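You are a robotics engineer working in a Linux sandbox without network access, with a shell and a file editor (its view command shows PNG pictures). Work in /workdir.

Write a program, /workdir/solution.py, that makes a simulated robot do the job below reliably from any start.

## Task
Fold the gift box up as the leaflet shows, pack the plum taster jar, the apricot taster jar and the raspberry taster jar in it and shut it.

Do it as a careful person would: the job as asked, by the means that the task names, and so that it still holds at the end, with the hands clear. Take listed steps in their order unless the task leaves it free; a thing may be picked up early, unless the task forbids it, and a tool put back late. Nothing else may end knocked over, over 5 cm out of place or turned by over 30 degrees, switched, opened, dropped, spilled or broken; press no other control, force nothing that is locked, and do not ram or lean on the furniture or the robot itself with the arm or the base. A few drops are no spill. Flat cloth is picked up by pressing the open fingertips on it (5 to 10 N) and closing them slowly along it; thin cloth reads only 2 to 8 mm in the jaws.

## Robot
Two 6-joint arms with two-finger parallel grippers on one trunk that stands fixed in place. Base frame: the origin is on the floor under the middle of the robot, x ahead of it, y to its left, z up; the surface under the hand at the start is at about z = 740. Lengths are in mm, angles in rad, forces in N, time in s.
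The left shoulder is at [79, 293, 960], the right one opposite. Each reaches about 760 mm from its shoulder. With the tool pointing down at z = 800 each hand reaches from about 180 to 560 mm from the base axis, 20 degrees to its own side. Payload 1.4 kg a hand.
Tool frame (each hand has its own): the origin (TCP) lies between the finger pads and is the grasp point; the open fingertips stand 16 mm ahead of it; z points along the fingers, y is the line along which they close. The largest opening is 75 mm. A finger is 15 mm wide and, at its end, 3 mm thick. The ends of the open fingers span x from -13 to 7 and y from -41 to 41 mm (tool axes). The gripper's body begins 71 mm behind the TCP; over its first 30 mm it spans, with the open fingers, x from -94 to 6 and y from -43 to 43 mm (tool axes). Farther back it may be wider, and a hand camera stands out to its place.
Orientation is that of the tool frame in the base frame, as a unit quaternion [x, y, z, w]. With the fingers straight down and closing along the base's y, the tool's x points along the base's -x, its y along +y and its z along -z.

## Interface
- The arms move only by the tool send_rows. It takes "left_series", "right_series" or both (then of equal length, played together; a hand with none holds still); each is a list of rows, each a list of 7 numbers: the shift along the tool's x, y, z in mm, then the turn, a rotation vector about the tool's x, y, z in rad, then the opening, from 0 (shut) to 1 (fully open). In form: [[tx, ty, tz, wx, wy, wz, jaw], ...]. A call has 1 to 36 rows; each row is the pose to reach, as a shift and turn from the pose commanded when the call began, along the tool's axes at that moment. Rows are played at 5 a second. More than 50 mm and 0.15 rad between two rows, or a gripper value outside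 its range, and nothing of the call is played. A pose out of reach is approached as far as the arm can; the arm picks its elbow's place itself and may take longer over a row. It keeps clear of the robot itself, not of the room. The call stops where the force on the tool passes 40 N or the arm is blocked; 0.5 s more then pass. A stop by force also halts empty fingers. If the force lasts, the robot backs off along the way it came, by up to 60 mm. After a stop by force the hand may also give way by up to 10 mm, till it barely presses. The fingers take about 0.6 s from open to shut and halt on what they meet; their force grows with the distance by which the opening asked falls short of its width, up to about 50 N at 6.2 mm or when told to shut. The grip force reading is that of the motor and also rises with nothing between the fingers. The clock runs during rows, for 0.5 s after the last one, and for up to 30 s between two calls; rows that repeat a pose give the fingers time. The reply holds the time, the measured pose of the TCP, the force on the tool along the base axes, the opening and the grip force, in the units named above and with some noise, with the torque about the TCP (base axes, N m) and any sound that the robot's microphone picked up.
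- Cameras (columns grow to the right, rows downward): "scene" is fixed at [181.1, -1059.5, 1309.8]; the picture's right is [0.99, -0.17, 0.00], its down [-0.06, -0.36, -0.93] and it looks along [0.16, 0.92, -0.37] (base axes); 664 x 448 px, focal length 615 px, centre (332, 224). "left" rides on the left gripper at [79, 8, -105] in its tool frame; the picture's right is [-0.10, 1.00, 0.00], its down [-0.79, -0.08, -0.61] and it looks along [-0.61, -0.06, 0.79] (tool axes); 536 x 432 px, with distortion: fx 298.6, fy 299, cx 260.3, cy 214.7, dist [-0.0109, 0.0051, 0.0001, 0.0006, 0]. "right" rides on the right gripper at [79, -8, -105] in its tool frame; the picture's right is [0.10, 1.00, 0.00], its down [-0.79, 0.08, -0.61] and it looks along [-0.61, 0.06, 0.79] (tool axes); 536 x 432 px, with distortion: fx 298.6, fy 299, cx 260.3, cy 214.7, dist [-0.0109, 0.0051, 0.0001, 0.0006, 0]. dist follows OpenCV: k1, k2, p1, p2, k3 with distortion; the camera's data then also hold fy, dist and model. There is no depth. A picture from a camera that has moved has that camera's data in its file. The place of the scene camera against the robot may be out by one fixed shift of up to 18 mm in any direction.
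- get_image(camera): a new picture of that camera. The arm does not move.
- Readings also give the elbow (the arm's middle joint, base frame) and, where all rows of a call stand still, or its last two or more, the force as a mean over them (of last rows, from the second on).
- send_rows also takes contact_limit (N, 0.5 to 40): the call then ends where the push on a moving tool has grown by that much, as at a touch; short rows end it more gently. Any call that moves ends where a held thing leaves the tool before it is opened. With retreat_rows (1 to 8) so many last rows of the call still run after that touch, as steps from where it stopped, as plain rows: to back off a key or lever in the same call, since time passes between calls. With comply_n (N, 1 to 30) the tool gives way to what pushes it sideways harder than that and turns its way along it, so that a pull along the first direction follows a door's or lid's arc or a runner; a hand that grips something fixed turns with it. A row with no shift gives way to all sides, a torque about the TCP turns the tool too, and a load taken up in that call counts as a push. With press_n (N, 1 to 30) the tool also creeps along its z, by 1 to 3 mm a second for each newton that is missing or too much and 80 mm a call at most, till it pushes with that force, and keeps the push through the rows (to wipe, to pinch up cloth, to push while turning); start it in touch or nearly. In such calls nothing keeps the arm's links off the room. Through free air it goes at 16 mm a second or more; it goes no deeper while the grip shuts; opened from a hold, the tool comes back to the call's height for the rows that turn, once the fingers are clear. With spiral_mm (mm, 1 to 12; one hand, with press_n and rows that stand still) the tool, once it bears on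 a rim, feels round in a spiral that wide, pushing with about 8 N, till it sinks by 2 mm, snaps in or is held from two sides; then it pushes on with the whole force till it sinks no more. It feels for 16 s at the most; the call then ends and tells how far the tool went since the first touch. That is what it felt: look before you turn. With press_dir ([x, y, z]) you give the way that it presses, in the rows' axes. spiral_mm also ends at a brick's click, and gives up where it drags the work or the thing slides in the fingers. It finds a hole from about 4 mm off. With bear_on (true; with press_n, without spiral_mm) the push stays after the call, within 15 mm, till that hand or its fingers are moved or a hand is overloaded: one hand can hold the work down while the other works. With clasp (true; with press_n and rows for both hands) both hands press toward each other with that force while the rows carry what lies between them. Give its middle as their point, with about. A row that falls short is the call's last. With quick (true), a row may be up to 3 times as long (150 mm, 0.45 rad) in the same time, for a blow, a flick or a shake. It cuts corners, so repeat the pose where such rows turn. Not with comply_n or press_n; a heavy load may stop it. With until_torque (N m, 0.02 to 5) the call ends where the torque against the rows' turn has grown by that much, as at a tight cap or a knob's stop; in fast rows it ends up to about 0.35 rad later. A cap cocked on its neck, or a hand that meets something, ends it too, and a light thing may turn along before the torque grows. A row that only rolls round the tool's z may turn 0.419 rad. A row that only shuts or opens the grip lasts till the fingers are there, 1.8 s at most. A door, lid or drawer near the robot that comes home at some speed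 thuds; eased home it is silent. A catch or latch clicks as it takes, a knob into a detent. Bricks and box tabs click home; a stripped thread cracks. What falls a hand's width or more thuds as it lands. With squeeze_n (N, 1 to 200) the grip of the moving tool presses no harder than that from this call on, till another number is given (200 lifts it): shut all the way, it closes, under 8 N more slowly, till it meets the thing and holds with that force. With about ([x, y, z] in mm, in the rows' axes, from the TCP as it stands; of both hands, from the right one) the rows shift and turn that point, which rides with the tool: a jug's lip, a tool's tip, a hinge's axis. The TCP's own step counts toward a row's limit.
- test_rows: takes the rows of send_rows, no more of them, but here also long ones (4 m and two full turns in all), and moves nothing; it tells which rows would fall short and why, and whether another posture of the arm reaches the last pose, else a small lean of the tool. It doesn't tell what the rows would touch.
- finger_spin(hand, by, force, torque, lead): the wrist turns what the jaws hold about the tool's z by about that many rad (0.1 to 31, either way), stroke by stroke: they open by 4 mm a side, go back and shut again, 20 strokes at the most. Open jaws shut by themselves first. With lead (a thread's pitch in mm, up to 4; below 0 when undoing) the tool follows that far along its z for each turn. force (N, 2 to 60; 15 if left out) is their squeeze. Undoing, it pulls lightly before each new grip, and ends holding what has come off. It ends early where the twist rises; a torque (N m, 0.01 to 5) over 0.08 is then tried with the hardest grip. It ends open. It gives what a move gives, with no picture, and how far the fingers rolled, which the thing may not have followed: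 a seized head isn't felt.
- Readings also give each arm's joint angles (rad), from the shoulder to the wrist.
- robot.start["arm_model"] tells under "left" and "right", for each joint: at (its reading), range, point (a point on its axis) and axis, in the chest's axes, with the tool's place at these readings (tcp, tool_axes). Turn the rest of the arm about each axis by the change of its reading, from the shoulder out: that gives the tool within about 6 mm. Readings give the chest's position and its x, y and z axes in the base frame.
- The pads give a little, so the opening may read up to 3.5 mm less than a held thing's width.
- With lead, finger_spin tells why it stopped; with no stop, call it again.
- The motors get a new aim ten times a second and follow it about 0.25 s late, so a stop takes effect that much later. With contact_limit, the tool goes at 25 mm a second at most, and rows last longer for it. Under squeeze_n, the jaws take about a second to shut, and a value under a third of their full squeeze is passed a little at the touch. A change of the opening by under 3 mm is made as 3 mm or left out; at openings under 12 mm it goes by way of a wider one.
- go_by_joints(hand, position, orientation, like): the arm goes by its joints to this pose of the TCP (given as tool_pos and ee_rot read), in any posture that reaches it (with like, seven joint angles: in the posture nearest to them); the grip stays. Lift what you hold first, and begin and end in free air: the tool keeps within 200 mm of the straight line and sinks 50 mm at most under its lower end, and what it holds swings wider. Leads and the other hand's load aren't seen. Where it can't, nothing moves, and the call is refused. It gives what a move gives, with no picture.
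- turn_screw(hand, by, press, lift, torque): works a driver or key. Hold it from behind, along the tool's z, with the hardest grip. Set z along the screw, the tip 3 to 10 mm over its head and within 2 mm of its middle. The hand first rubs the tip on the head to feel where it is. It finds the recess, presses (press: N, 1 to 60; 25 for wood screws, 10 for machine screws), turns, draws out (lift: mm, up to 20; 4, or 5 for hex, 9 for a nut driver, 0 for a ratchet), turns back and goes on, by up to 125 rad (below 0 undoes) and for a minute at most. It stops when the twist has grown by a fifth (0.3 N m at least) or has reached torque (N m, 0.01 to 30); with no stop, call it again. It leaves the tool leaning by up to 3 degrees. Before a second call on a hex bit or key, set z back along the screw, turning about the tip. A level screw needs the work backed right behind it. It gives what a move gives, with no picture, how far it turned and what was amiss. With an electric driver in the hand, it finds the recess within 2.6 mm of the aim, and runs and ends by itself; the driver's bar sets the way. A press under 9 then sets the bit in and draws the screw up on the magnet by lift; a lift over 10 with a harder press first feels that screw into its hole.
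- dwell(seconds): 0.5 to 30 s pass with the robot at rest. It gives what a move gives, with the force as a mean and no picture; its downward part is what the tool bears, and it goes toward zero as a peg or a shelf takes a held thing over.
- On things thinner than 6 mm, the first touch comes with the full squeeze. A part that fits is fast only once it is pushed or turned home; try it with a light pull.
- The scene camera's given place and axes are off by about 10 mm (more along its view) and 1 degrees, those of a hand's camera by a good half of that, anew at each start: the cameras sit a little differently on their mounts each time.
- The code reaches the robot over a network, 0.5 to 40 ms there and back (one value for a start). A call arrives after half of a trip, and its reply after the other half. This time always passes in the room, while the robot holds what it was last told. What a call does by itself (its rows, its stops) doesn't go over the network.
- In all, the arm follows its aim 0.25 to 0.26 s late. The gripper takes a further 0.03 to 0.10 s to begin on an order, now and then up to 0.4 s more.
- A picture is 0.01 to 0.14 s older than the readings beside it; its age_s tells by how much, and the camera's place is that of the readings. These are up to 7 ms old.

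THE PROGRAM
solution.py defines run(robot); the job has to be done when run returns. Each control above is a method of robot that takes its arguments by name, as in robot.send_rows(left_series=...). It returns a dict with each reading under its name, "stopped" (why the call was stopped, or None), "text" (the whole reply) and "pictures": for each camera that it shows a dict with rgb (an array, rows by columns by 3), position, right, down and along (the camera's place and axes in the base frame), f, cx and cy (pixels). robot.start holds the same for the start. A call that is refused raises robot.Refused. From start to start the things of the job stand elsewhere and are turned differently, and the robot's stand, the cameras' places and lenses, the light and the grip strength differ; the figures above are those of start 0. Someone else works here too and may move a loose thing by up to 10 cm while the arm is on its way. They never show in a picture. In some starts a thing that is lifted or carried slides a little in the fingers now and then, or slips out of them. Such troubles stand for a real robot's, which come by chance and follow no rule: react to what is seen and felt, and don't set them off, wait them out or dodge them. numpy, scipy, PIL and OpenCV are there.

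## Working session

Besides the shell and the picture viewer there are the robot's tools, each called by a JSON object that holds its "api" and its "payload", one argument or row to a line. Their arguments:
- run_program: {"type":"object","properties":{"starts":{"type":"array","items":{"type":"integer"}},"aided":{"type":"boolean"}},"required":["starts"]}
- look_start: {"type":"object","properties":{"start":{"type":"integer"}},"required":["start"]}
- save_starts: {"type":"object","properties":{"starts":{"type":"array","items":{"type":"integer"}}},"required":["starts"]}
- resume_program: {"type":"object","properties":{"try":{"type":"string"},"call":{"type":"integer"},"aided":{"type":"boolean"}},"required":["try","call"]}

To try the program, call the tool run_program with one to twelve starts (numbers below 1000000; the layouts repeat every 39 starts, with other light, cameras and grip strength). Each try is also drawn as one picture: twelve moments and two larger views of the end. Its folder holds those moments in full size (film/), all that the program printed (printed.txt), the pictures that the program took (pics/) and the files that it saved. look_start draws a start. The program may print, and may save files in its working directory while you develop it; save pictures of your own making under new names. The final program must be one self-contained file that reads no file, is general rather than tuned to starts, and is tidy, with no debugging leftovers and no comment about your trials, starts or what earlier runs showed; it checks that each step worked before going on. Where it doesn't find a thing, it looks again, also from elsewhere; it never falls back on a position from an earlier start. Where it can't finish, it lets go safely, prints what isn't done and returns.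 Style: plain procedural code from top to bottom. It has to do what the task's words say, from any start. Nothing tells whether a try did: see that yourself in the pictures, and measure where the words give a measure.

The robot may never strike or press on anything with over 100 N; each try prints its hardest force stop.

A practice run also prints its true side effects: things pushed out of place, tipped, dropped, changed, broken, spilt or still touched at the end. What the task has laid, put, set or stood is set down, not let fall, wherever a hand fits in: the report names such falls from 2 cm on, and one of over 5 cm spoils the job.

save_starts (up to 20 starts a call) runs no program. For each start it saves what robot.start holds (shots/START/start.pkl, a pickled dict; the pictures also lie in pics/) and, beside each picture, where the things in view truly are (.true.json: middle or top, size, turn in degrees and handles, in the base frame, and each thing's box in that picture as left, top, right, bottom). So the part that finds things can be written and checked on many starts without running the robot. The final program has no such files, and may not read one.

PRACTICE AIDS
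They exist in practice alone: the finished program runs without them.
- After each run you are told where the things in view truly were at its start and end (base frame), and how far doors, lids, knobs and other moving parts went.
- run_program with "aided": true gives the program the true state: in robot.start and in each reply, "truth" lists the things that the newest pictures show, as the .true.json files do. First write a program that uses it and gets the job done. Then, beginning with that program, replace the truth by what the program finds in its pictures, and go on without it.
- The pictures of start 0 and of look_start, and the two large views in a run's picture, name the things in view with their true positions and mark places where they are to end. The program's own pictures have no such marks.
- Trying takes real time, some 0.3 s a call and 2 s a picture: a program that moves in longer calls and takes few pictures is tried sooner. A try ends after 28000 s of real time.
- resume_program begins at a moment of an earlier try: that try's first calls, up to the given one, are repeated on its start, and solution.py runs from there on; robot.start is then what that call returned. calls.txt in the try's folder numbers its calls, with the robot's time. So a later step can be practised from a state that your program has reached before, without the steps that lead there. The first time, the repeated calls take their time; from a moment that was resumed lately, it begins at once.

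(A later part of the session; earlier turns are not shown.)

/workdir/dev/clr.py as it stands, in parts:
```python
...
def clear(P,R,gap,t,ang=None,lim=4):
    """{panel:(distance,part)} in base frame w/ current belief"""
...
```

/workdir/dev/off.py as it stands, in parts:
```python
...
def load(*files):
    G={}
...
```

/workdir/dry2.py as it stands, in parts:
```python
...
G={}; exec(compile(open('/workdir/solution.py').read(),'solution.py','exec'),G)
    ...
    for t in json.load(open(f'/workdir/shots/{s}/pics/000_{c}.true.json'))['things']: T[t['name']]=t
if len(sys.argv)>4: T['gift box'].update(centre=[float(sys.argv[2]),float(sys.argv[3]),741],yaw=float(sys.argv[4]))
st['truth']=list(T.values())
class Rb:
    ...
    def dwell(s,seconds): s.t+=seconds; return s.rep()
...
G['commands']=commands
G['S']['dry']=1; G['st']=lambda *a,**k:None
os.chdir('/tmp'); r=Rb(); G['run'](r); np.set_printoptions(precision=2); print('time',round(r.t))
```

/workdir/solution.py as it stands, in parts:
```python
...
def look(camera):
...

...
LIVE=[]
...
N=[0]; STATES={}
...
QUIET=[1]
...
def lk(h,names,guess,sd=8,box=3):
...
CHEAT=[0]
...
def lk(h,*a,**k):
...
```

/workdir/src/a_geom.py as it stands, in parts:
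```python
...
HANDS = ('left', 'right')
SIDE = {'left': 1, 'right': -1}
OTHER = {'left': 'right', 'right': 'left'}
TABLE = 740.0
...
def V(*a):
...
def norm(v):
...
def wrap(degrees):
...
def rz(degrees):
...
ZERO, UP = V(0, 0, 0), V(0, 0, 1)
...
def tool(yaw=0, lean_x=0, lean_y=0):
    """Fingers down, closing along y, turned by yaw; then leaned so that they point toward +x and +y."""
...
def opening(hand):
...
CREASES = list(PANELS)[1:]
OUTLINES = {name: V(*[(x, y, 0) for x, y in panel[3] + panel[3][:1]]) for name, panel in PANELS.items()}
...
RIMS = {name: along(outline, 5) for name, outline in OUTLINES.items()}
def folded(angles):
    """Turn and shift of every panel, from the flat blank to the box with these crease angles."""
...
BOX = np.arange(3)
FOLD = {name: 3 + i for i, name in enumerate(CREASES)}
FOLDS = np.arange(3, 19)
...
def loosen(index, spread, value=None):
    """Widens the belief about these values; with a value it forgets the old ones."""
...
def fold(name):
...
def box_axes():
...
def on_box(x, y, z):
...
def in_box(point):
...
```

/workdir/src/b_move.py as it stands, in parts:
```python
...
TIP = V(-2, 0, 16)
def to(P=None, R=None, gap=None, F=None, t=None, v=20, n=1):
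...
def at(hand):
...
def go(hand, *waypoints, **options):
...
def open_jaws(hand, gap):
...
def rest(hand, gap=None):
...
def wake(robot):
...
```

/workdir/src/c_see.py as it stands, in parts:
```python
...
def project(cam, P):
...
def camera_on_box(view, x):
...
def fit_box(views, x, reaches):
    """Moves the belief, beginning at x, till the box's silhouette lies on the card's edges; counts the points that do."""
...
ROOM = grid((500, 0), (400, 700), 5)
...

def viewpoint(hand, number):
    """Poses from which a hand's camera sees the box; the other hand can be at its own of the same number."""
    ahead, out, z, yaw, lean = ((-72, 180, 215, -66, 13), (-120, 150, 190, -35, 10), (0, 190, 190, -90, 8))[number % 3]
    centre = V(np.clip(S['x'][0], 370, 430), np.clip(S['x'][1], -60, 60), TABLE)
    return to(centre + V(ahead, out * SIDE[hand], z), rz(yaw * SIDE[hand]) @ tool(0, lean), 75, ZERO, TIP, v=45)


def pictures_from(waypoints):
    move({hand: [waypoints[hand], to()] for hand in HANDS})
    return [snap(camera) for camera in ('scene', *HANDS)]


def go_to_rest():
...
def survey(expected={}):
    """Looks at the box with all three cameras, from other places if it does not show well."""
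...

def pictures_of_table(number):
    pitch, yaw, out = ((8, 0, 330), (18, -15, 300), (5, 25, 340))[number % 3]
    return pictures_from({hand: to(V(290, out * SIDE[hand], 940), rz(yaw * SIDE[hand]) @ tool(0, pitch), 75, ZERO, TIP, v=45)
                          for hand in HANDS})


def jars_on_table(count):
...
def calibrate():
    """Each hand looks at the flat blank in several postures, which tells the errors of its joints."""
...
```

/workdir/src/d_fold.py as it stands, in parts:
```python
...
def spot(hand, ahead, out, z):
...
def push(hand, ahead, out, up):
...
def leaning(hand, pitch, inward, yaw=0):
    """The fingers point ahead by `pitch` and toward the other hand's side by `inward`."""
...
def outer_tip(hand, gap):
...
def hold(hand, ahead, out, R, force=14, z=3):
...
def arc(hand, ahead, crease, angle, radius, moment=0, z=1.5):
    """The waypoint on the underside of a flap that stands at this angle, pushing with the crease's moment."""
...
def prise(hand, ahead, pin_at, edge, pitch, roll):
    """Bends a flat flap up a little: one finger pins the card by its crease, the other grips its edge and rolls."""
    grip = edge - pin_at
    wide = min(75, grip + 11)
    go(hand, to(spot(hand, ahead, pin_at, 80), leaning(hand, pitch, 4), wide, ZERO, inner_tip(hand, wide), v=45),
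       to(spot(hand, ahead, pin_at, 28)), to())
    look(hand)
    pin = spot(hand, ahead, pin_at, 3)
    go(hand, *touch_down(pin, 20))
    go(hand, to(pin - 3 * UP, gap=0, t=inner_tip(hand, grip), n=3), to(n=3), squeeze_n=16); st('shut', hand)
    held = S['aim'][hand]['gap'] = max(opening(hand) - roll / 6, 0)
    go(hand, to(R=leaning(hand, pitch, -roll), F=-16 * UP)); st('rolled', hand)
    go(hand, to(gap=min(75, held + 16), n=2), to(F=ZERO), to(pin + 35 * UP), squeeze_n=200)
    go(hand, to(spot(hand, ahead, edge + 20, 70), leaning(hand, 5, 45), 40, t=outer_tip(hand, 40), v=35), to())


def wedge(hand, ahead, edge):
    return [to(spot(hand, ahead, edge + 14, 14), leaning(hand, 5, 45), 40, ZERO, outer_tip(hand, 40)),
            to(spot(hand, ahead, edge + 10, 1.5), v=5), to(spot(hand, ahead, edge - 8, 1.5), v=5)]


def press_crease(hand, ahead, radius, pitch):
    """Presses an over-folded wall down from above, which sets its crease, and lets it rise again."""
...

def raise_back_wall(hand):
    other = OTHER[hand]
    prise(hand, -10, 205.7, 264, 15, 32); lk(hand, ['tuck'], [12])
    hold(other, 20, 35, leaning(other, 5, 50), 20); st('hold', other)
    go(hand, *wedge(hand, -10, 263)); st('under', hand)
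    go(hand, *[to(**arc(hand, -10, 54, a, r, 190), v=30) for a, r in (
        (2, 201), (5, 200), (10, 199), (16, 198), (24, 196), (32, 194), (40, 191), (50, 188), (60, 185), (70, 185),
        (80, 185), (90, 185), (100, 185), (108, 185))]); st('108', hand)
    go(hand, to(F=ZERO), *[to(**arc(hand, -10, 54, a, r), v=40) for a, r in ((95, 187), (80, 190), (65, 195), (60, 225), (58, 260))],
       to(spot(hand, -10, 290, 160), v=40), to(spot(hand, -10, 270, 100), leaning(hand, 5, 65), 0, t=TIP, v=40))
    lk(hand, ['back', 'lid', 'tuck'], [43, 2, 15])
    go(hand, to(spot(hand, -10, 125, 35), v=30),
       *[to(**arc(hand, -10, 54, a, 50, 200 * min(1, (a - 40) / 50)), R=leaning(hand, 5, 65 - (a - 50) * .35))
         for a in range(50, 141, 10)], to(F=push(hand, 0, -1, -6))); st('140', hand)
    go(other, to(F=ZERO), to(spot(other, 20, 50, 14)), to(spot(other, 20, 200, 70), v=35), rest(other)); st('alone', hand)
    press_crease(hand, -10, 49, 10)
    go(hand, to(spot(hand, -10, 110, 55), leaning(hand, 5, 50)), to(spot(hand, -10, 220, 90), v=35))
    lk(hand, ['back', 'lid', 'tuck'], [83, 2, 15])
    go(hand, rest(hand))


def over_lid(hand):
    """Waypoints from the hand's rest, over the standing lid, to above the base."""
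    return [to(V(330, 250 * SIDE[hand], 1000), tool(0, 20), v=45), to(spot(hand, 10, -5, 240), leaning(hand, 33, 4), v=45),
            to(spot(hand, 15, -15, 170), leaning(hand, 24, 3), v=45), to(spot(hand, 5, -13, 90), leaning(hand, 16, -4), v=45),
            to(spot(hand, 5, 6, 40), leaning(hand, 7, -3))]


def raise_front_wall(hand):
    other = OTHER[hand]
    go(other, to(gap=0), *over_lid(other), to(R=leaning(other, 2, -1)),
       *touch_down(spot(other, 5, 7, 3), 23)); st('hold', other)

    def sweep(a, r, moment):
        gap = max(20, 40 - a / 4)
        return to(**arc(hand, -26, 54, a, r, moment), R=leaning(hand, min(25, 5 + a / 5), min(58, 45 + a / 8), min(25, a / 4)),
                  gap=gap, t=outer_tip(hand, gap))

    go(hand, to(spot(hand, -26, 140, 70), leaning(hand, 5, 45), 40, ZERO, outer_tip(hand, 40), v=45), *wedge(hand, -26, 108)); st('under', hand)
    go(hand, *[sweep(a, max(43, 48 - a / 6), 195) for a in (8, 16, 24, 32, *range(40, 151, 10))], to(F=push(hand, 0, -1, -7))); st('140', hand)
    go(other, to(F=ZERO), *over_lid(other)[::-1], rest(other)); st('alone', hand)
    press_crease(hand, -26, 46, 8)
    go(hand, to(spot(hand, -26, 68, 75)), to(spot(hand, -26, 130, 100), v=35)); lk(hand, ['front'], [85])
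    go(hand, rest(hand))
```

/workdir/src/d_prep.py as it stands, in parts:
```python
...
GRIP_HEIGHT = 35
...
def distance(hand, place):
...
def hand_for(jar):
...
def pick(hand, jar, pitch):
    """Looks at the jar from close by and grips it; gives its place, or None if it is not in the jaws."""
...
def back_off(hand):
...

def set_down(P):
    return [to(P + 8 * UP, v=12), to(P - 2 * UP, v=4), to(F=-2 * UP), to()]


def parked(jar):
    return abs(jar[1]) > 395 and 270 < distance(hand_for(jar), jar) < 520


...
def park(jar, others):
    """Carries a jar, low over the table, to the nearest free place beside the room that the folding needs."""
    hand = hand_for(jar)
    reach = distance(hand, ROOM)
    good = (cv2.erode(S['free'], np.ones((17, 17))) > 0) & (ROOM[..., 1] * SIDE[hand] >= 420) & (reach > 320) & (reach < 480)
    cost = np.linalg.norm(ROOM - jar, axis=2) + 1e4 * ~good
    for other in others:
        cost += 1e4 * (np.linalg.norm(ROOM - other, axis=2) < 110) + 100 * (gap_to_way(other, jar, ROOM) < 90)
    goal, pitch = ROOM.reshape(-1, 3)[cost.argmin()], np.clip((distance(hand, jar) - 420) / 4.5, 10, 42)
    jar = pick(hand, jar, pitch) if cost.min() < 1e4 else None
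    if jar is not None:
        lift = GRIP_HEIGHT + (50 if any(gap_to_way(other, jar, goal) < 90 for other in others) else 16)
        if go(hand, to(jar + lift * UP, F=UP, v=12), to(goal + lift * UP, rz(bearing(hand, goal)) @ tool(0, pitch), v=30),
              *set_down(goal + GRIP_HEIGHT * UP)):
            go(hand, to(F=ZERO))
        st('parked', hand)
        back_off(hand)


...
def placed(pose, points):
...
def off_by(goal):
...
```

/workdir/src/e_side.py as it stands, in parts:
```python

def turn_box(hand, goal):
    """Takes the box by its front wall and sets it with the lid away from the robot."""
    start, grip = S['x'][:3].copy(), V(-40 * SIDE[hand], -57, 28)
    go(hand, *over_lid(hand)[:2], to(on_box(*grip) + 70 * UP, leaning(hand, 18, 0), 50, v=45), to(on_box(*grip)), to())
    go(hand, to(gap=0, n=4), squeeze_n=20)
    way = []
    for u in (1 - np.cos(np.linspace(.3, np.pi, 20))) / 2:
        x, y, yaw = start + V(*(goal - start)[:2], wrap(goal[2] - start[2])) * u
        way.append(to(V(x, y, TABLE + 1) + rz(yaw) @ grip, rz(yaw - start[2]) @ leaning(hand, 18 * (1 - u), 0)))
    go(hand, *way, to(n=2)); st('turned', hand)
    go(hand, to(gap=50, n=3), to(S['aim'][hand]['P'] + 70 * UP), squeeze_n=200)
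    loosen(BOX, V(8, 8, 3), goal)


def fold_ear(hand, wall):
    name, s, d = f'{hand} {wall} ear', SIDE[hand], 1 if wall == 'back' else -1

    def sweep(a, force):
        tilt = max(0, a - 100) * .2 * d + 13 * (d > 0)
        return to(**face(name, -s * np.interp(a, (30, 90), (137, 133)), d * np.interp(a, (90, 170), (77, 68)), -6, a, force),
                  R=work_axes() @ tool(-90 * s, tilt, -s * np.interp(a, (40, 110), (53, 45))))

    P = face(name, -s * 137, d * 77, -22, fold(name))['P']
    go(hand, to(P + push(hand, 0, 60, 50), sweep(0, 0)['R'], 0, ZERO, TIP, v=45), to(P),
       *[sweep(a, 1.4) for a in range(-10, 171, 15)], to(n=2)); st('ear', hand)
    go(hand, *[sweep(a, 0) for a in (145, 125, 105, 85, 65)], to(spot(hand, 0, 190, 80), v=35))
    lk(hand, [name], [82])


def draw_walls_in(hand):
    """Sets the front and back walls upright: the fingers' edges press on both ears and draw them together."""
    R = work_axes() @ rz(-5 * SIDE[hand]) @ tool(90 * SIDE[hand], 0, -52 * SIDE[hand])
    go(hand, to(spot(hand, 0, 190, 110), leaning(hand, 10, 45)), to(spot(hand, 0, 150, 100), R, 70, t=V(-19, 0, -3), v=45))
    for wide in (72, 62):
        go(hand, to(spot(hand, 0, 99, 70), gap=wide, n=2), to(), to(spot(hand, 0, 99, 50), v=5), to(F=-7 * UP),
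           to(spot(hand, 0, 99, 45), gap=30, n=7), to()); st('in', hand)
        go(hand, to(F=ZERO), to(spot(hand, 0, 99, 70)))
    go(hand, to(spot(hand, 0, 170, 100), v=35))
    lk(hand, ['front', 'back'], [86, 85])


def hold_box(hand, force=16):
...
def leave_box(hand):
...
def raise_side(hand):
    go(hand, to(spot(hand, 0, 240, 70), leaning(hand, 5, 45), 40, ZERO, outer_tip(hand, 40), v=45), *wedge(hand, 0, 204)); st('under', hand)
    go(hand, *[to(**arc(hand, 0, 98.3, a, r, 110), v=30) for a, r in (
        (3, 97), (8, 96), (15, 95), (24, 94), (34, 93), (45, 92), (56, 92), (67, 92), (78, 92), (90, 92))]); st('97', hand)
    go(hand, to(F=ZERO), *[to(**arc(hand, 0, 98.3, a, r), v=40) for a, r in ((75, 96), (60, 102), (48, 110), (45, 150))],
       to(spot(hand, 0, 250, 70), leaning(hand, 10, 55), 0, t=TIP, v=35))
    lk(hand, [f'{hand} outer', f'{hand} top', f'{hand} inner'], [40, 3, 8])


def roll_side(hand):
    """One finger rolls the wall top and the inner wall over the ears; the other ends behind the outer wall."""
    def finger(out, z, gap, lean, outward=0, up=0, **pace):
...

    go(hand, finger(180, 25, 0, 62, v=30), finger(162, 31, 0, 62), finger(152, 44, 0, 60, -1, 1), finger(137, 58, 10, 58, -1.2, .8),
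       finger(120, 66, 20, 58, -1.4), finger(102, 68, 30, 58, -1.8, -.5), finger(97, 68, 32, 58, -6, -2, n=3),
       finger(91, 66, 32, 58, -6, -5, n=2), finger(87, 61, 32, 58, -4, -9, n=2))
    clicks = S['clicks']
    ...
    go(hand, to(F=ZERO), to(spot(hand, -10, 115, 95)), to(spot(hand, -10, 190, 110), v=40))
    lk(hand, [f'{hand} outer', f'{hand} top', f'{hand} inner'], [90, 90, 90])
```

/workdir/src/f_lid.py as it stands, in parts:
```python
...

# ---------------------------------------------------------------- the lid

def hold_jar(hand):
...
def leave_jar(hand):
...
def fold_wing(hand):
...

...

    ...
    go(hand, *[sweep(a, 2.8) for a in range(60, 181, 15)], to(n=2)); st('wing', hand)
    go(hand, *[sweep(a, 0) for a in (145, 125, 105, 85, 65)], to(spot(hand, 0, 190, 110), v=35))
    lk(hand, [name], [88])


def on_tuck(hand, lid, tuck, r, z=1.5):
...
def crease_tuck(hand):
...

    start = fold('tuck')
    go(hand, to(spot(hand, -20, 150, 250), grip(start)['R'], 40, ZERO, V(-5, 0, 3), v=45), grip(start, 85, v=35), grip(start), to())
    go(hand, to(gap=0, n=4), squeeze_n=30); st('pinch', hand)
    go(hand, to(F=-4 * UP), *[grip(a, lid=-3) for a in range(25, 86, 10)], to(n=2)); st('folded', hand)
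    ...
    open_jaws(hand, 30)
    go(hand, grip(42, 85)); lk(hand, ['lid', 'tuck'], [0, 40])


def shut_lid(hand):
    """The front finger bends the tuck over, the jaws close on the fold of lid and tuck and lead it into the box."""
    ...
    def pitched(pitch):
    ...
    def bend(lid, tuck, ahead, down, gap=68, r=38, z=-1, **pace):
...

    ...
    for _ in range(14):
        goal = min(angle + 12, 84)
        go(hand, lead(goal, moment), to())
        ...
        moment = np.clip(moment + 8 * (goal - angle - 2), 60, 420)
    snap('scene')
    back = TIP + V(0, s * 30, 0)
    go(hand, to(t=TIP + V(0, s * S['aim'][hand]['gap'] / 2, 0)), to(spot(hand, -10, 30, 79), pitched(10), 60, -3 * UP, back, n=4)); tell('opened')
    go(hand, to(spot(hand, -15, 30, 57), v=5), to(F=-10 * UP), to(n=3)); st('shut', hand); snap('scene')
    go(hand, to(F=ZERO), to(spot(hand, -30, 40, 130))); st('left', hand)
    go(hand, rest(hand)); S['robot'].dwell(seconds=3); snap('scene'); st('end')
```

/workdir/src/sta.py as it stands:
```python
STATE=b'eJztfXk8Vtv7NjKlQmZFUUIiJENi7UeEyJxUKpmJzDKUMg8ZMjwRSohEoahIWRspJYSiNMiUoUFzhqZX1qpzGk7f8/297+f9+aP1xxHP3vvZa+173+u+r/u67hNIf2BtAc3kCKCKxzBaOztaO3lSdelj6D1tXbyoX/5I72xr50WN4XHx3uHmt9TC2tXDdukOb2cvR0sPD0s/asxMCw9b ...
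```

```bash
cd /workdir; python3 - <<'E'
s=open('src/d_prep.py').read()
s=s.replace("return abs(jar[1]) > 395 and 270 < distance(hand_for(jar), jar) < 520","return abs(jar[1]) > 395 and jar[0] > 320 and 330 < distance(hand_for(jar), jar) < 520")
s=s.replace("(ROOM[..., 1] * SIDE[hand] >= 420) & (reach > 320) & (reach < 480)","(ROOM[..., 1] * SIDE[hand] >= 420) & (ROOM[..., 0] >= 340)\n    good &= (reach > 350) & (reach < 495)")
open('src/d_prep.py','w').write(s)

s=open('src/d_fold.py').read()
s=s.replace("    look(hand)\n    pin =","    if fit_box([snap(hand)], S['x'], (8, 4, 2)) < 30:\n        return back_off(hand)\n    pin =")
s=s.replace("""    go(hand, to(spot(hand, ahead, edge + 20, 70), leaning(hand, 5, 45), 40, t=outer_tip(hand, 40), v=35), to())
""","""    go(hand, to(spot(hand, ahead, edge + 20, 90), t=TIP, v=35), rest(hand))


def edge_height(name):
    R, t = folded(S['x'][FOLDS])[name]
    return (OUTLINES[name] @ R.T + t)[:, 2].max()
""")
s=s.replace("""    return [to(spot(hand, ahead, edge + 14, 14), leaning(hand, 5, 45), 40, ZERO, outer_tip(hand, 40)),
""","""    return [to(spot(hand, ahead, edge + 30, 70), leaning(hand, 5, 45), 40, ZERO, outer_tip(hand, 40), v=45),
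            to(spot(hand, ahead, edge + 14, 14)),
""")
i=s.index('def raise_back_wall'); j=s.index('def over_lid')
s=s[:i]+'''def hold_base(hand):
    hold(hand, 20, 35, leaning(hand, 5, 50), 20)


def leave_base(hand):
    go(hand, to(F=ZERO), to(spot(hand, 20, 50, 14)), to(spot(hand, 20, 200, 70), v=35), rest(hand))


def lift_lid(hand):
    """Swings lid and back wall up together, so that a finger fits behind the wall when they have sprung back."""
    hold_base(OTHER[hand]); st('hold', OTHER[hand])
    go(hand, *wedge(hand, -10, 263)); st('under', hand)
    go(hand, *[to(**arc(hand, -10, 54, a, r, 190), v=30) for a, r in (
        (2, 201), (5, 200), (10, 199), (16, 198), (24, 196), (32, 194), (40, 191), (50, 188), (60, 185), (70, 185),
        (80, 185), (90, 185), (100, 185), (108, 185))]); st('108', hand)
    go(hand, to(F=ZERO), *[to(**arc(hand, -10, 54, a, r), v=40) for a, r in ((95, 187), (80, 190), (65, 195), (60, 225), (58, 260))],
       to(spot(hand, -10, 290, 200), v=40), rest(hand))
    leave_base(OTHER[hand])


def fold_back_wall(hand):
    hold_base(OTHER[hand]); st('hold', OTHER[hand])
    go(hand, to(spot(hand, -10, 270, 100), leaning(hand, 5, 65), 0, ZERO, TIP, v=40), to(spot(hand, -10, 125, 35), v=30),
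       *[to(**arc(hand, -10, 54, a, 50, 200 * min(1, (a - 40) / 50)), R=leaning(hand, 5, 65 - (a - 50) * .35))
         for a in range(50, 141, 10)], to(F=push(hand, 0, -1, -6))); st('140', hand)
    leave_base(OTHER[hand]); st('alone', hand)
    press_crease(hand, -10, 49, 10)
    go(hand, to(spot(hand, -10, 110, 55), leaning(hand, 5, 50)), to(spot(hand, -10, 220, 90), v=35), rest(hand))


'''+s[j:]
s=s.replace('def raise_front_wall','def fold_front_wall')
s=s.replace("go(hand, to(spot(hand, -26, 140, 70), leaning(hand, 5, 45), 40, ZERO, outer_tip(hand, 40), v=45), *wedge(hand, -26, 108))","go(hand, *wedge(hand, -26, 108))")
s=s.replace("""to(spot(hand, -26, 130, 100), v=35)); lk(hand, ['front'], [85])
    go(hand, rest(hand))
""","""to(spot(hand, -26, 130, 100), v=35), rest(hand))


def lid_hand():
    return 'left' if abs(wrap(S['x'][2])) < 90 else 'right'


def raise_long_walls():
    back, front = lid_hand(), OTHER[lid_hand()]
    calibrate()
    survey()
    for _ in range(12):
        if min(fold('front'), fold('back')) > 78:
            break
        if edge_height('front') < 6:
            prise(front, 22, 46, 108.7, 12, 32)
            survey({'front': 11})
        elif edge_height('tuck') < 6:
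            prise(back, -10, 205.7, 264, 15, 32)
            survey({'tuck': 12})
        elif fold('back') < 28:
            lift_lid(back)
            survey({'back': 43, 'lid': 2, 'tuck': 15})
        elif fold('back') <= 78:
            fold_back_wall(back)
            survey({'back': 83, 'lid': 2, 'tuck': 15, 'left back ear': -10, 'right back ear': -10})
        else:
            fold_front_wall(front)
            survey({'front': 85, 'left front ear': -10, 'right front ear': -10})
    return min(fold('front'), fold('back')) > 70
""")
open('src/d_fold.py','w').write(s)

s=open('src/e_side.py').read()
i=s.index('def turn_box'); j=s.index('def fold_ear')
s=s[:i]+'''def carry_box(hand, goal):
    """Takes the box by its front wall and slides it to the goal."""
    start, grip, turned = S['x'][BOX], V(-40 * SIDE[hand], -57, 28), wrap(goal[2] - S['x'][2])
    pitch = 18 if abs(turned) > 45 else 0
    R = rz(start[2] - 90 + 90 * SIDE[hand])
    go(hand, *over_lid(hand)[:2 if pitch else 0], to(on_box(*grip) + 70 * UP, R @ tool(0, pitch), 50, ZERO, TIP, v=45), to(on_box(*grip)), to())
    go(hand, to(gap=0, n=4), squeeze_n=20); st('gripped', hand)
    way = []
    for u in (1 - np.cos(np.linspace(.3, np.pi, 20))) / 2:
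        x, y = start[:2] + (goal - start)[:2] * u ** 2
        way.append(to(placed((x, y, start[2] + turned * u), grip + UP), rz(turned * u) @ R @ tool(0, pitch * (1 - u))))
    go(hand, *way, to(n=2)); st('turned', hand)
    go(hand, to(gap=50, n=3), to(S['aim'][hand]['P'] + 70 * UP), to(spot(hand, -90, 120, 150), v=35), rest(hand), squeeze_n=200)
    S['x'][BOX] = goal


def turn_box():
    """Sets the box with its lid away from the robot, so that each hand has one of its sides."""
    goal, hand = V(420, -12, -90), lid_hand()
    for _ in range(3):
        if off_by(goal) < 22:
            break
        carry_box(hand, goal)
        survey()
    return off_by(goal) < 45


'''+s[j:]
s=s.replace("""to(spot(hand, 0, 190, 80), v=35))
    lk(hand, [name], [82])
""","""to(spot(hand, 0, 190, 80), v=35))
""")
s=s.replace("""    go(hand, to(spot(hand, 0, 170, 100), v=35))
    lk(hand, ['front', 'back'], [86, 85])
""","""    go(hand, to(spot(hand, 0, 170, 100), v=35), to(spot(hand, 0, 190, 110), leaning(hand, 10, 45), t=TIP), rest(hand))
""")
s=s.replace("go(hand, to(spot(hand, 0, 240, 70), leaning(hand, 5, 45), 40, ZERO, outer_tip(hand, 40), v=45), *wedge(hand, 0, 204))","go(hand, *wedge(hand, 0, 204))")
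s=s.replace("""       to(spot(hand, 0, 250, 70), leaning(hand, 10, 55), 0, t=TIP, v=35))
    lk(hand, [f'{hand} outer', f'{hand} top', f'{hand} inner'], [40, 3, 8])
""","""       to(spot(hand, 0, 260, 140), t=TIP, v=35))
""")
s=s.replace("    go(hand, finger(180, 25, 0, 62, v=30),","    go(hand, to(spot(hand, 0, 250, 70), leaning(hand, 10, 55), 0, ZERO, TIP, v=45), finger(180, 25, 0, 62, v=30),\n      ")
s=s.replace("""    lk(hand, [f'{hand} outer', f'{hand} top', f'{hand} inner'], [90, 90, 90])
""","""    return S['clicks'] > clicks


def prise_side(hand):
    prise(hand, 0, 150, 213.2, 23, 42)
    survey({f'{hand} top': 1, f'{hand} inner': 14})


def fold_ears():
    for hand in HANDS:
        for _ in range(3):
            if edge_height(f'{hand} inner') < 7:
                prise_side(hand)
    for hand in HANDS:
        for _ in range(3):
            walls = [wall for wall in ('front', 'back') if fold(f'{hand} {wall} ear') < 70]
            if walls:
                hold_box(OTHER[hand]); st('hold', OTHER[hand])
                for wall in walls:
                    fold_ear(hand, wall)
                move({hand: [rest(hand)], OTHER[hand]: leave_box(OTHER[hand])})
                survey({f'{hand} {wall} ear': 83 for wall in walls})
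    for _ in range(3):
        draw_walls_in('right')
        survey({'front': 86, 'back': 85})
        if min(fold('front'), fold('back')) > 83:
            break
    return min(fold(name) for name in CREASES if 'ear' in name) > 55


def fold_side(hand):
    other, names = OTHER[hand], [f'{hand} outer', f'{hand} top', f'{hand} inner']
    for _ in range(7):
        if edge_height(names[2]) < 7 and fold(names[0]) < 28:
            prise_side(hand)
            continue
        hold_box(other); st('hold', other)
        rolling = fold(names[0]) >= 28
        clicked = roll_side(hand) if rolling else raise_side(hand)
        move({hand: [rest(hand)], other: leave_box(other)})
        survey(dict(zip(names, (90, 90, 88) if clicked else (70, 50, 20) if rolling else (40, 3, 8))))
        if clicked and fold(names[0]) > 80:
            return True
    return False


def fold_sides():
    return fold_side('right') and fold_side('left')
""")
open('src/e_side.py','w').write(s)

s=open('src/f_lid.py').read()
j=s.index('# ---------------------------------------------------------------- the lid')
s='''

# ---------------------------------------------------------------- packing

def pack(hand, jar, ahead, left, pitch):
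    """Sets a jar down in the box; tells whether it was held till it stood on the bottom."""
    jar = pick(hand, jar, pitch)
    if jar is None:
        return False
    out = left * SIDE[hand]
    R, z = leaning(hand, pitch, 0, 8 * np.sign(out)), GRIP_HEIGHT + 3
    if not go(hand, to(jar + (z + 45) * UP, F=UP), to(spot(hand, -25, 170, z + 48), R, v=40), to(spot(hand, -25, 135, z + 68), v=40),
              to(spot(hand, -25, out, z + 68), v=40), to(spot(hand, ahead, out, z + 42)), *set_down(spot(hand, ahead, out, z))):
        back_off(hand)
        return False
    st('down', hand)
    go(hand, to(F=ZERO))
    open_jaws(hand, 51); st('open', hand)
    go(hand, to(spot(hand, ahead - 6, out, z + 25), v=12), to(spot(hand, -35, out, 105)), to(spot(hand, -40, 190, 130), v=45), rest(hand))
    return True


def pack_jars():
    places = [(17, 0, 42), (-22, 38, 30), (-22, -38, 30)]
    for _ in range(8):
        jars = jars_on_table(len(places)) if places else []
        go_to_rest()
        if not jars:
            break
        hand = hand_for(sum(np.sign(jar) for jar in jars) * 50 + V(0, np.sign(places[0][1]) * 40, 0))
        jar = min(jars, key=lambda jar: distance(hand, jar) + 1000 * (hand_for(jar) != hand))
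        if pack(hand_for(jar), jar, *places[0]):
            places.pop(0)
        survey()
    return not places


'''+s[j:]
s=s.replace("""to(spot(hand, 0, 190, 110), v=35))
    lk(hand, [name], [88])
""","""to(spot(hand, 0, 190, 110), v=35))
""")
s=s.replace("    go(hand, grip(42, 85)); lk(hand, ['lid', 'tuck'], [0, 40])\n","    go(hand, grip(42, 85), to(spot(hand, -20, 150, 250), v=45), rest(hand))\n")
s=s.replace("""    start = fold('tuck')
    go(hand, bend(0, start, 0, 0, r=42, z=-30),""","""    start = fold('tuck')
    go(hand, to(spot(hand, -20, 150, 250), pitched(0), 68, ZERO, TIP, v=45), to(on_tuck(hand, 0, start, 85), v=35))
    go(hand, bend(0, start, 0, 0, r=42, z=-30),""")
s=s.replace("    snap('scene')\n    back =","    back =").replace("st('shut', hand); snap('scene')","st('shut', hand)")
s=s.replace("goal = min(angle + 12, 84)","goal = min(angle + 12, angle / 2 + 44, 84)")
s=s.replace("""    go(hand, to(F=ZERO), to(spot(hand, -30, 40, 130))); st('left', hand)
    go(hand, rest(hand)); S['robot'].dwell(seconds=3); snap('scene'); st('end')
""","""    go(hand, to(F=ZERO), to(spot(hand, -30, 40, 130)), rest(hand))


def fold_wings():
    for hand in HANDS[::-1]:
        for _ in range(3):
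            if fold(f'{hand} wing') < 80:
                hold_jar(OTHER[hand]); st('hold', OTHER[hand])
                fold_wing(hand)
                move({hand: [rest(hand)], OTHER[hand]: leave_jar(OTHER[hand])})
                survey({f'{hand} wing': 89, 'lid': 0, 'tuck': 15})
    return min(fold('left wing'), fold('right wing')) > 72


def shut_box():
    for _ in range(3):
        if fold('tuck') < 28:
            crease_tuck('right')
            survey({'lid': 0, 'tuck': 40})
    shut_lid('right')
    survey({'lid': 90, 'tuck': 88})
    return fold('lid') > 82 and fold('tuck') > 75


# ---------------------------------------------------------------- the job

STEPS = [(find_everything, 'finding the blank'), (clear_the_room, 'finding the three jars and setting them aside'),
         (place_blank, 'placing the blank'), (raise_long_walls, 'raising the front and back walls'), (turn_box, 'turning the box'),
         (fold_ears, 'folding the ears in'), (fold_sides, 'rolling the side walls over'), (pack_jars, 'packing the jars'),
         (fold_wings, "folding the lid's wings"), (shut_box, 'shutting the lid')]


def job(robot):
    wake(robot)
    for i, (step, _) in enumerate(STEPS):
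        st(f'=== {step.__name__}')
        if not step():
            print('Not done:', ', '.join(name for _, name in STEPS[i:]))
            return
    print('The box is folded, packed and shut.')
""")
open('src/f_lid.py','w').write(s)
E
cat > src/dbg.py <<'E'


# ---- dev only
import pickle, json, base64, zlib, time, traceback
np.set_printoptions(precision=1,suppress=True,linewidth=200)
T={}; LOG=[]; LIVE=[]; N=[0]; STATES={}; QUIET=[1]; CHEAT=[0]; STAGE=[0]
TN={'front':'front wall','back':'back wall','lid':'lid','tuck':'tuck flap'}
for _s in ('left ','right '): TN.update({_s+'front ear':_s+'front ear',_s+'back ear':_s+'back ear',_s+'wing':_s+'lid wing',_s+'outer':_s+'outer wall',_s+'top':_s+'wall top',_s+'inner':_s+'inner wall'})
class Spy:
    def __init__(s,r): s.r=r; s.start=r.start; s.Refused=r.Refused; s.note(r.start)
    def note(s,r):
        if r.get('truth'):
            LIVE[:]=[t['name'] for t in r['truth']]
            for t in r['truth']: T[t['name']]=t; SEEN.add(t['name'])
        return r
    def __getattr__(s,k):
        def f(**a):
            N[0]+=1; return s.note(getattr(s.r,k)(**a))
        return f
SEEN=set()
def mark():
    if 'dry' not in S and 'aim' in S: STATES[N[0]]=zlib.compress(pickle.dumps(({k:v for k,v in S.items() if k not in('robot','reply')},T,N[0],STAGE[0])))
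def tang(n): return T.get('gift box '+TN[n],{}).get('now',0)
def tpose(): b=T['gift box']; return V(*b['centre'][:2],b['yaw'])
def tjars(): return {k[0]:V(*t['centre'][:2],TABLE) for k,t in T.items() if 'jar' in k and 'foot_top_z' in t}
def short(n): return ''.join(w[0] for w in n.split()) if ' ' in n else n
SHOWN={}
def st(tag='',h=None):
    if 'dry' in S:
        if tag[:3] in ('===','goa','dra') and not h: print(tag)
        return
    if tag[:3]=='===': STAGE[0]=[f.__name__ for f,_ in STEPS].index(tag[4:]); mark(); tag+=f" t={S['reply']['time']:.0f} real={time.time()-T0:.0f}"
    s=f"#{N[0]} {tag}"
    if h:
        d=S['aim'][h]
        s+=f" {h[0]} tip{np.round(in_box(at(h))).astype(int)} err{np.round((at(h)-d['P'])@box_axes()).astype(int)} op{opening(h):.0f}"
    if 'gift box' in T:
        now={'box':f"{tpose()}",'tilt':f"{T['gift box']['tilt']}"}
        now.update({short(n):f"{tang(n):.0f}" for n in CREASES})
        now.update({k[0]+'jar':f"{np.array(t['centre']).astype(int)}"+(f"t{t['tilt']}" if t['tilt'] else '') for k,t in T.items() if 'jar' in k and 'foot_top_z' in t})
        for k,v in now.items():
            o=SHOWN.get(k,'0')
            if v!=o and not (k not in('box','tilt') and 'jar' not in k and abs(float(v)-float(o))<2): s+=f" {k}={v}"; SHOWN[k]=v
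    if S['reply'].get('stopped'): s+=' STOP '+S['reply']['stopped'][11:70]
    for k in S['reply']:
        if 'out of reach' in k: s+=' SHORT '+k[:5]+str(S['reply'][k])[:80]
        if 'sound' in k or 'heard' in k: s+=f" SOUND {S['reply'][k]}"
    print(re.sub(r'\[ ','[',re.sub(r'\.? +',' ',s)).replace('.]',']'))
def overlay(view,x=None):
    x=S['x'] if x is None else x
    im=np.clip(view['rgb'][...,::-1]*1.4,0,255).astype(np.uint8); cam=camera_on_box(view,x)
    for n,(R,t) in folded(x[FOLDS]).items():
        P=(RIMS[n][0]+1.5*UP)@R.T+t
        for u in project(cam,P[(P-cam['C'])@cam['R'][:,2]>20]): cv2.circle(im,tuple(np.round(u*4).astype(int).tolist()),3,(0,0,255),-1,cv2.LINE_AA,2)
    return im
def slim(v): return {k:v[k] for k in ('camera','rgb','lens','q') if k in v}
def entry(kind,views,**k):
    return dict(k,kind=kind,n=N[0],views=[slim(v) for v in views],S=pickle.loads(pickle.dumps({k:v for k,v in S.items() if k in('x','cov','near','far')})),truth={n:dict(t) for n,t in T.items()},live=set(SEEN))
_pf=pictures_from
def pictures_from(w):
    SEEN.clear(); return _pf(w)
_fb=find_box
def find_box(views,expected):
    e=entry('box',views,expected=dict(expected)); hits=_fb(views,expected); e['after']=S['x'].copy(); LOG.append(e)
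    if 'gift box' not in T: st(f"seen {hits} {S['x'][:3]} "+' '.join(f"{short(n)}~{fold(n):.0f}" for n in expected)); return hits
    d=S['x'][:3]-tpose(); d[2]=wrap(d[2])
    bad={n:fold(n)-tang(n) for n in CREASES if 'gift box '+TN[n] in SEEN and abs(fold(n)-tang(n))>=3}
    gross=norm(d[:2])>6 or abs(d[2])>2.5 or any(abs(v)>8 and n in expected for n,v in bad.items())
    st(f"seen {hits} de{d} "+' '.join(f"{short(n)}{v:+.0f}" for n,v in bad.items())+(' GROSS' if gross else '')+' |')
    if gross and CHEAT[0] and len(LOG)>2:
        loosen(BOX,V(2,2,.7),tpose())
        for n in bad: loosen(FOLD[n],2,tang(n))
    return hits
_fj=find_jars
def find_jars(views):
    J=_fj(views); LOG.append(entry('jars',views[-3:])); tj=tjars()
    st('jars '+' '.join(f"{j[:2]}"+(f"e{min(norm(j-t) for t in tj.values()):.0f}" if tj else '') for j in J)); return J
_fn=find_jar_near
def find_jar_near(view,place):
    LOG.append(entry('near',[view],place=place)); return _fn(view,place)
_move=move
def move(plans,**k):
    mark(); ok=_move(plans,**k)
    if not ok: st('   !',list(plans)[0])
    return ok
_snap=snap
def snap(c): mark(); return _snap(c)
def save():
    pickle.dump(LOG,open('log.pkl','wb')); mark(); pickle.dump(STATES,open('states.pkl','wb'))
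T0=time.time()
def run(robot):
    try: job(Spy(robot))
    finally:
        if 'dry' not in S:
            st(f'end real={time.time()-T0:.0f}'); save()
            if QUIET[0]: print(' '*3200)
def wake4(robot):
    s,t,N[0],STAGE[0]=pickle.loads(zlib.decompress(base64.b64decode(STATE)))
    S.update(s,robot=robot,reply=robot.start); T.update(t)
def go_on(first):
    for step,_ in STEPS[first:]:
        st(f'=== {step.__name__}')
        if not step(): print('Not done',step.__name__); return
    print('The box is folded, packed and shut.')
E
cat > mk2 <<'E'
#!/bin/bash
cd /workdir; cat src/a_geom.py src/b_move.py src/c_see.py src/d_prep.py src/d_fold.py src/e_side.py src/f_lid.py $(for f in "$@"; do echo src/$f.py; done) > solution.py; python3 -m py_compile solution.py
E
cat > state.sh <<'E'
#!/bin/bash
# dev only: inline the state of run $1 after call $2
python3 - "$1" "$2" <<'P'
import sys,pickle,base64,zlib,os,glob
d=glob.glob(f'/workdir/runs/{sys.argv[1]}_*')[0]
open('/workdir/src/sta.py','w').write("STATE=%r\n"%base64.b64encode(pickle.load(open(d+'/states.pkl','rb'))[int(sys.argv[2])]))
P
E
cat > src/on.py <<'E'
def job(robot):
    wake4(robot); go_on(STAGE[0])
E
echo "CHEAT[0]=1" > src/cheat.py
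cat > pr.sh <<'E'
#!/bin/bash
# pr.sh RUN [a,b] [grep regex]
grep -E "${3:-.}" /workdir/runs/$1_*/printed.txt | grep -v '^ *$' | cut -c1-200 | sed -n "${2:-1,300}p"
E
cat > dry3.py <<'E'
"""dry run of the whole job with perfect perception. args: START [-c] [-B x y]"""
import sys,re
src=open('/workdir/dry2.py').read()
src=src.replace("if len(sys.argv)>4:","if 0:")
head,tail=src.split("G['S']['dry']=1")
exec(head)
S=G['S']; V=G['V']; S['dry']=1
import pickle
s_=[x for x in pickle.load(open('/tmp/shots.pkl','rb')) if x[0]==s][0]
JARS=[V(*p,740) for p in s_[3].values()]
def find_everything():
    S.update({k:s_[1][k] for k in('near','far','room','free')}); b=T['gift box']; S['x'][:3]=*b['centre'][:2],b['yaw']
    for h in G['HANDS']: G['swing'](h,G['rest'](h)['P'],G['DOWN'])
    for n in range(3): G['pictures_of_table'](n); G['pictures_from']({h:G['viewpoint'](h,n) for h in G['HANDS']})
    return True
def find_box(v,e):
    for n,a in e.items(): S['x'][G['FOLD'][n]]=a
    if '-B' in sys.argv and abs(S['x'][2]+90)<1 and G['fold']('back')>70:
        i=sys.argv.index('-B'); S['x'][:2]=float(sys.argv[i+1]),float(sys.argv[i+2]); G['off_by']=lambda g:0
    return 999
G['STEPS'][0]=(find_everything,'')
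_sd=G['set_down']; cur=[None]
def set_down(P):
    JARS.pop(cur[0])
    if abs(P[1])>300: JARS.append(V(*P[:2],740)); print('  park',P[:2],end='')
    return _sd(P)
def near(v,p): cur[0]=int(np.argmin([np.linalg.norm(p-j) for j in JARS])); return p
def roll(h,_r=G['roll_side']): _r(h); return True
G.update(find_box=find_box,snap=lambda c:None,fit_box=lambda *a:999,calibrate_by=lambda v:999,find_jars=lambda v:list(JARS),find_jar_near=near,set_down=set_down,roll_side=roll)
_op=G['opening']; G['opening']=lambda h:max(_op(h),42) if any(f.name=='pick' for f in traceback.extract_stack()) else _op(h)
os.chdir('/tmp'); r=Rb(); G['run'](r); print('time',round(r.t),'calls',G['N'][0])
E
./mk2 dbg; time python3 dry3.py 10 2>&1 | cut -c1-220 | tail -60
```

```text
=== find_everything
=== clear_the_room
  park [390. 420.]  park [ 400. -420.]  park [500. 420.]=== place_blank
goal [390.  55. 180.]
drag [ 390.   55. -180.] [[-115.  -80.    3.]
 [  60.  130.    3.]]
=== raise_long_walls
   !! [('job', 1398), ('raise_long_walls', 1090), ('fold_front_wall', 1061)] {'gap': 12.91} (20, 12)
=== turn_box
=== fold_ears
=== fold_sides
=== pack_jars
=== fold_wings
=== shut_box
   !! [('job', 1398), ('shut_box', 1381), ('shut_lid', 1348)] {'right lim': 0.0}  array([0.4, 1.1, 0.6, 1.5, 0.6, 1.1])
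The box is folded, packed and shut.
time 728 calls 273
real	0m15.677s
user	0m15.470s
sys	0m0.340s
```

```bash
cd /workdir; (for b in "400 -12" "400 -30" "420 -30" "440 -30" "385 0" "385 -50"; do echo B $b; python3 dry3.py 10 -B $b 2>&1 | sed -n '/=== fold_ears/,$p' | grep '!!' | sed "s/('job', [0-9]*), //" | cut -c1-200; done > /tmp/o0) & (for s in 11 22 19 4 20 25; do echo S $s; python3 dry3.py $s 2>&1 | sed '/=== fold_ears/,$d' | grep -v '^===\|^ \[' | sed "s/('job', [0-9]*), //" | cut -c1-200; done > /tmp/o1); wait; cat /tmp/o0 /tmp/o1
```

```text
B 400 -12
   !! [('shut_box', 1381), ('shut_lid', 1348)] {'right lim': 0.02}  array([0.4, 0.9, 0.6, 1.4, 0.6, 1.1])
B 400 -30
B 420 -30
   !! [('shut_box', 1381), ('shut_lid', 1348)] {'right lim': -0.0}  array([0.3, 1.1, 0.6, 1.5, 0.6, 1.2])
B 440 -30
   !! [('shut_box', 1381), ('shut_lid', 1348)] {'right lim': 0.0}  array([0.3, 1.1, 0.6, 1.5, 0.6, 1.2])
B 385 0
B 385 -50
   !! [('fold_ears', 1209), ('fold_ear', 1131)] {'right lim': 0.07}  array([-0.3,  0.3,  2.3,  0.8,  0.9,  2. ])
S 11
  park [370. 465.]  park [ 390. -420.]  park [475. 420.]=== place_blank
goal [340. -55.   0.]
drag [353.6 -53.1  15.8] [[115.  80.   3.]
drag [353.6 -53.1  15.8] [[ 60. 235.   3.]
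drag [353.6 -53.1  15.8] [[ 60. 235.   3.]
drag [353.6 -53.1  15.8] [[ 60. 235.   3.]
drag [353.6 -53.1  15.8] [[ 60. 235.   3.]
drag [353.6 -53.1  15.8] [[ 60. 235.   3.]
drag [353.6 -53.1  15.8] [[ 60. 235.   3.]
drag [353.6 -53.1  15.8] [[ 60. 235.   3.]
Not done: placing the blank, raising the front and back walls, turning the box, folding the ears in, rolling the side walls over, packing the jars, folding the lid's wings, shutting the lid
time 174 calls 77
S 22
  park [390. 420.]  park [500. 420.]=== place_blank
goal [340.  55. 180.]
drag [ 340.   55. -180.] [[-150.    0.    3.]
   !! [('raise_long_walls', 1081), ('prise', 985)] {'right body': -2.58} 
   !! [('raise_long_walls', 1081), ('prise', 986)] {'right body': 0.26} 
   !! [('raise_long_walls', 1081), ('prise', 988)] {'right body': 6.54} 
   !! [('raise_long_walls', 1087), ('fold_back_wall', 1038)] {'right body': 14.18} 
   !! [('raise_long_walls', 1090), ('fold_front_wall', 1060)] {'left body': 11.12, 'gap': 13.37} (17, 12)
   !! [('raise_long_walls', 1090), ('fold_front_wall', 1061)] {'left body': 11.62, 'gap': 0.86} (2, 4)
   !! [('raise_long_walls', 1090), ('fold_front_wall', 1062)] {'left body': 9.23} 
   !! [('raise_long_walls', 1090), ('fold_front_wall', 1062)] {'left body': 14.3} 
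   !! [('turn_box', 1117), ('carry_box', 1100)] {'right body': -0.31} 
   !! [('turn_box', 1117), ('carry_box', 1101)] {'right body': -0.31} 
   !! [('turn_box', 1117), ('carry_box', 1106)] {'right body': 0.65} 
S 19
  park [440. 420.]Not done: finding the three jars and setting them aside, placing the blank, raising the front and back walls, turning the box, folding the ears in, rolling the side walls over, packi
time 50 calls 32
S 4
  park [510. 420.]Not done: finding the three jars and setting them aside, placing the blank, raising the front and back walls, turning the box, folding the ears in, rolling the side walls over, packi
time 50 calls 32
S 20
  park [390. 420.]  park [500. 420.]=== place_blank
goal [390.  55. 180.]
drag [390.  55. 180.] [[ 70.  30.   3.]
   !! [('raise_long_walls', 1090), ('fold_front_wall', 1061)] {'gap': 12.91} (20, 12)
S 25
  park [390. 420.]  park [ 455. -420.]  park [500. 420.]=== place_blank
goal [365.  55. 180.]
drag [365.  55. 180.] [[   0.  -80.    3.]
   !! [('raise_long_walls', 1090), ('fold_front_wall', 1060)] {'gap': 14.89} (18, 12)
   !! [('raise_long_walls', 1090), ('fold_front_wall', 1061)] {'gap': 12.4} (20, 12)
```

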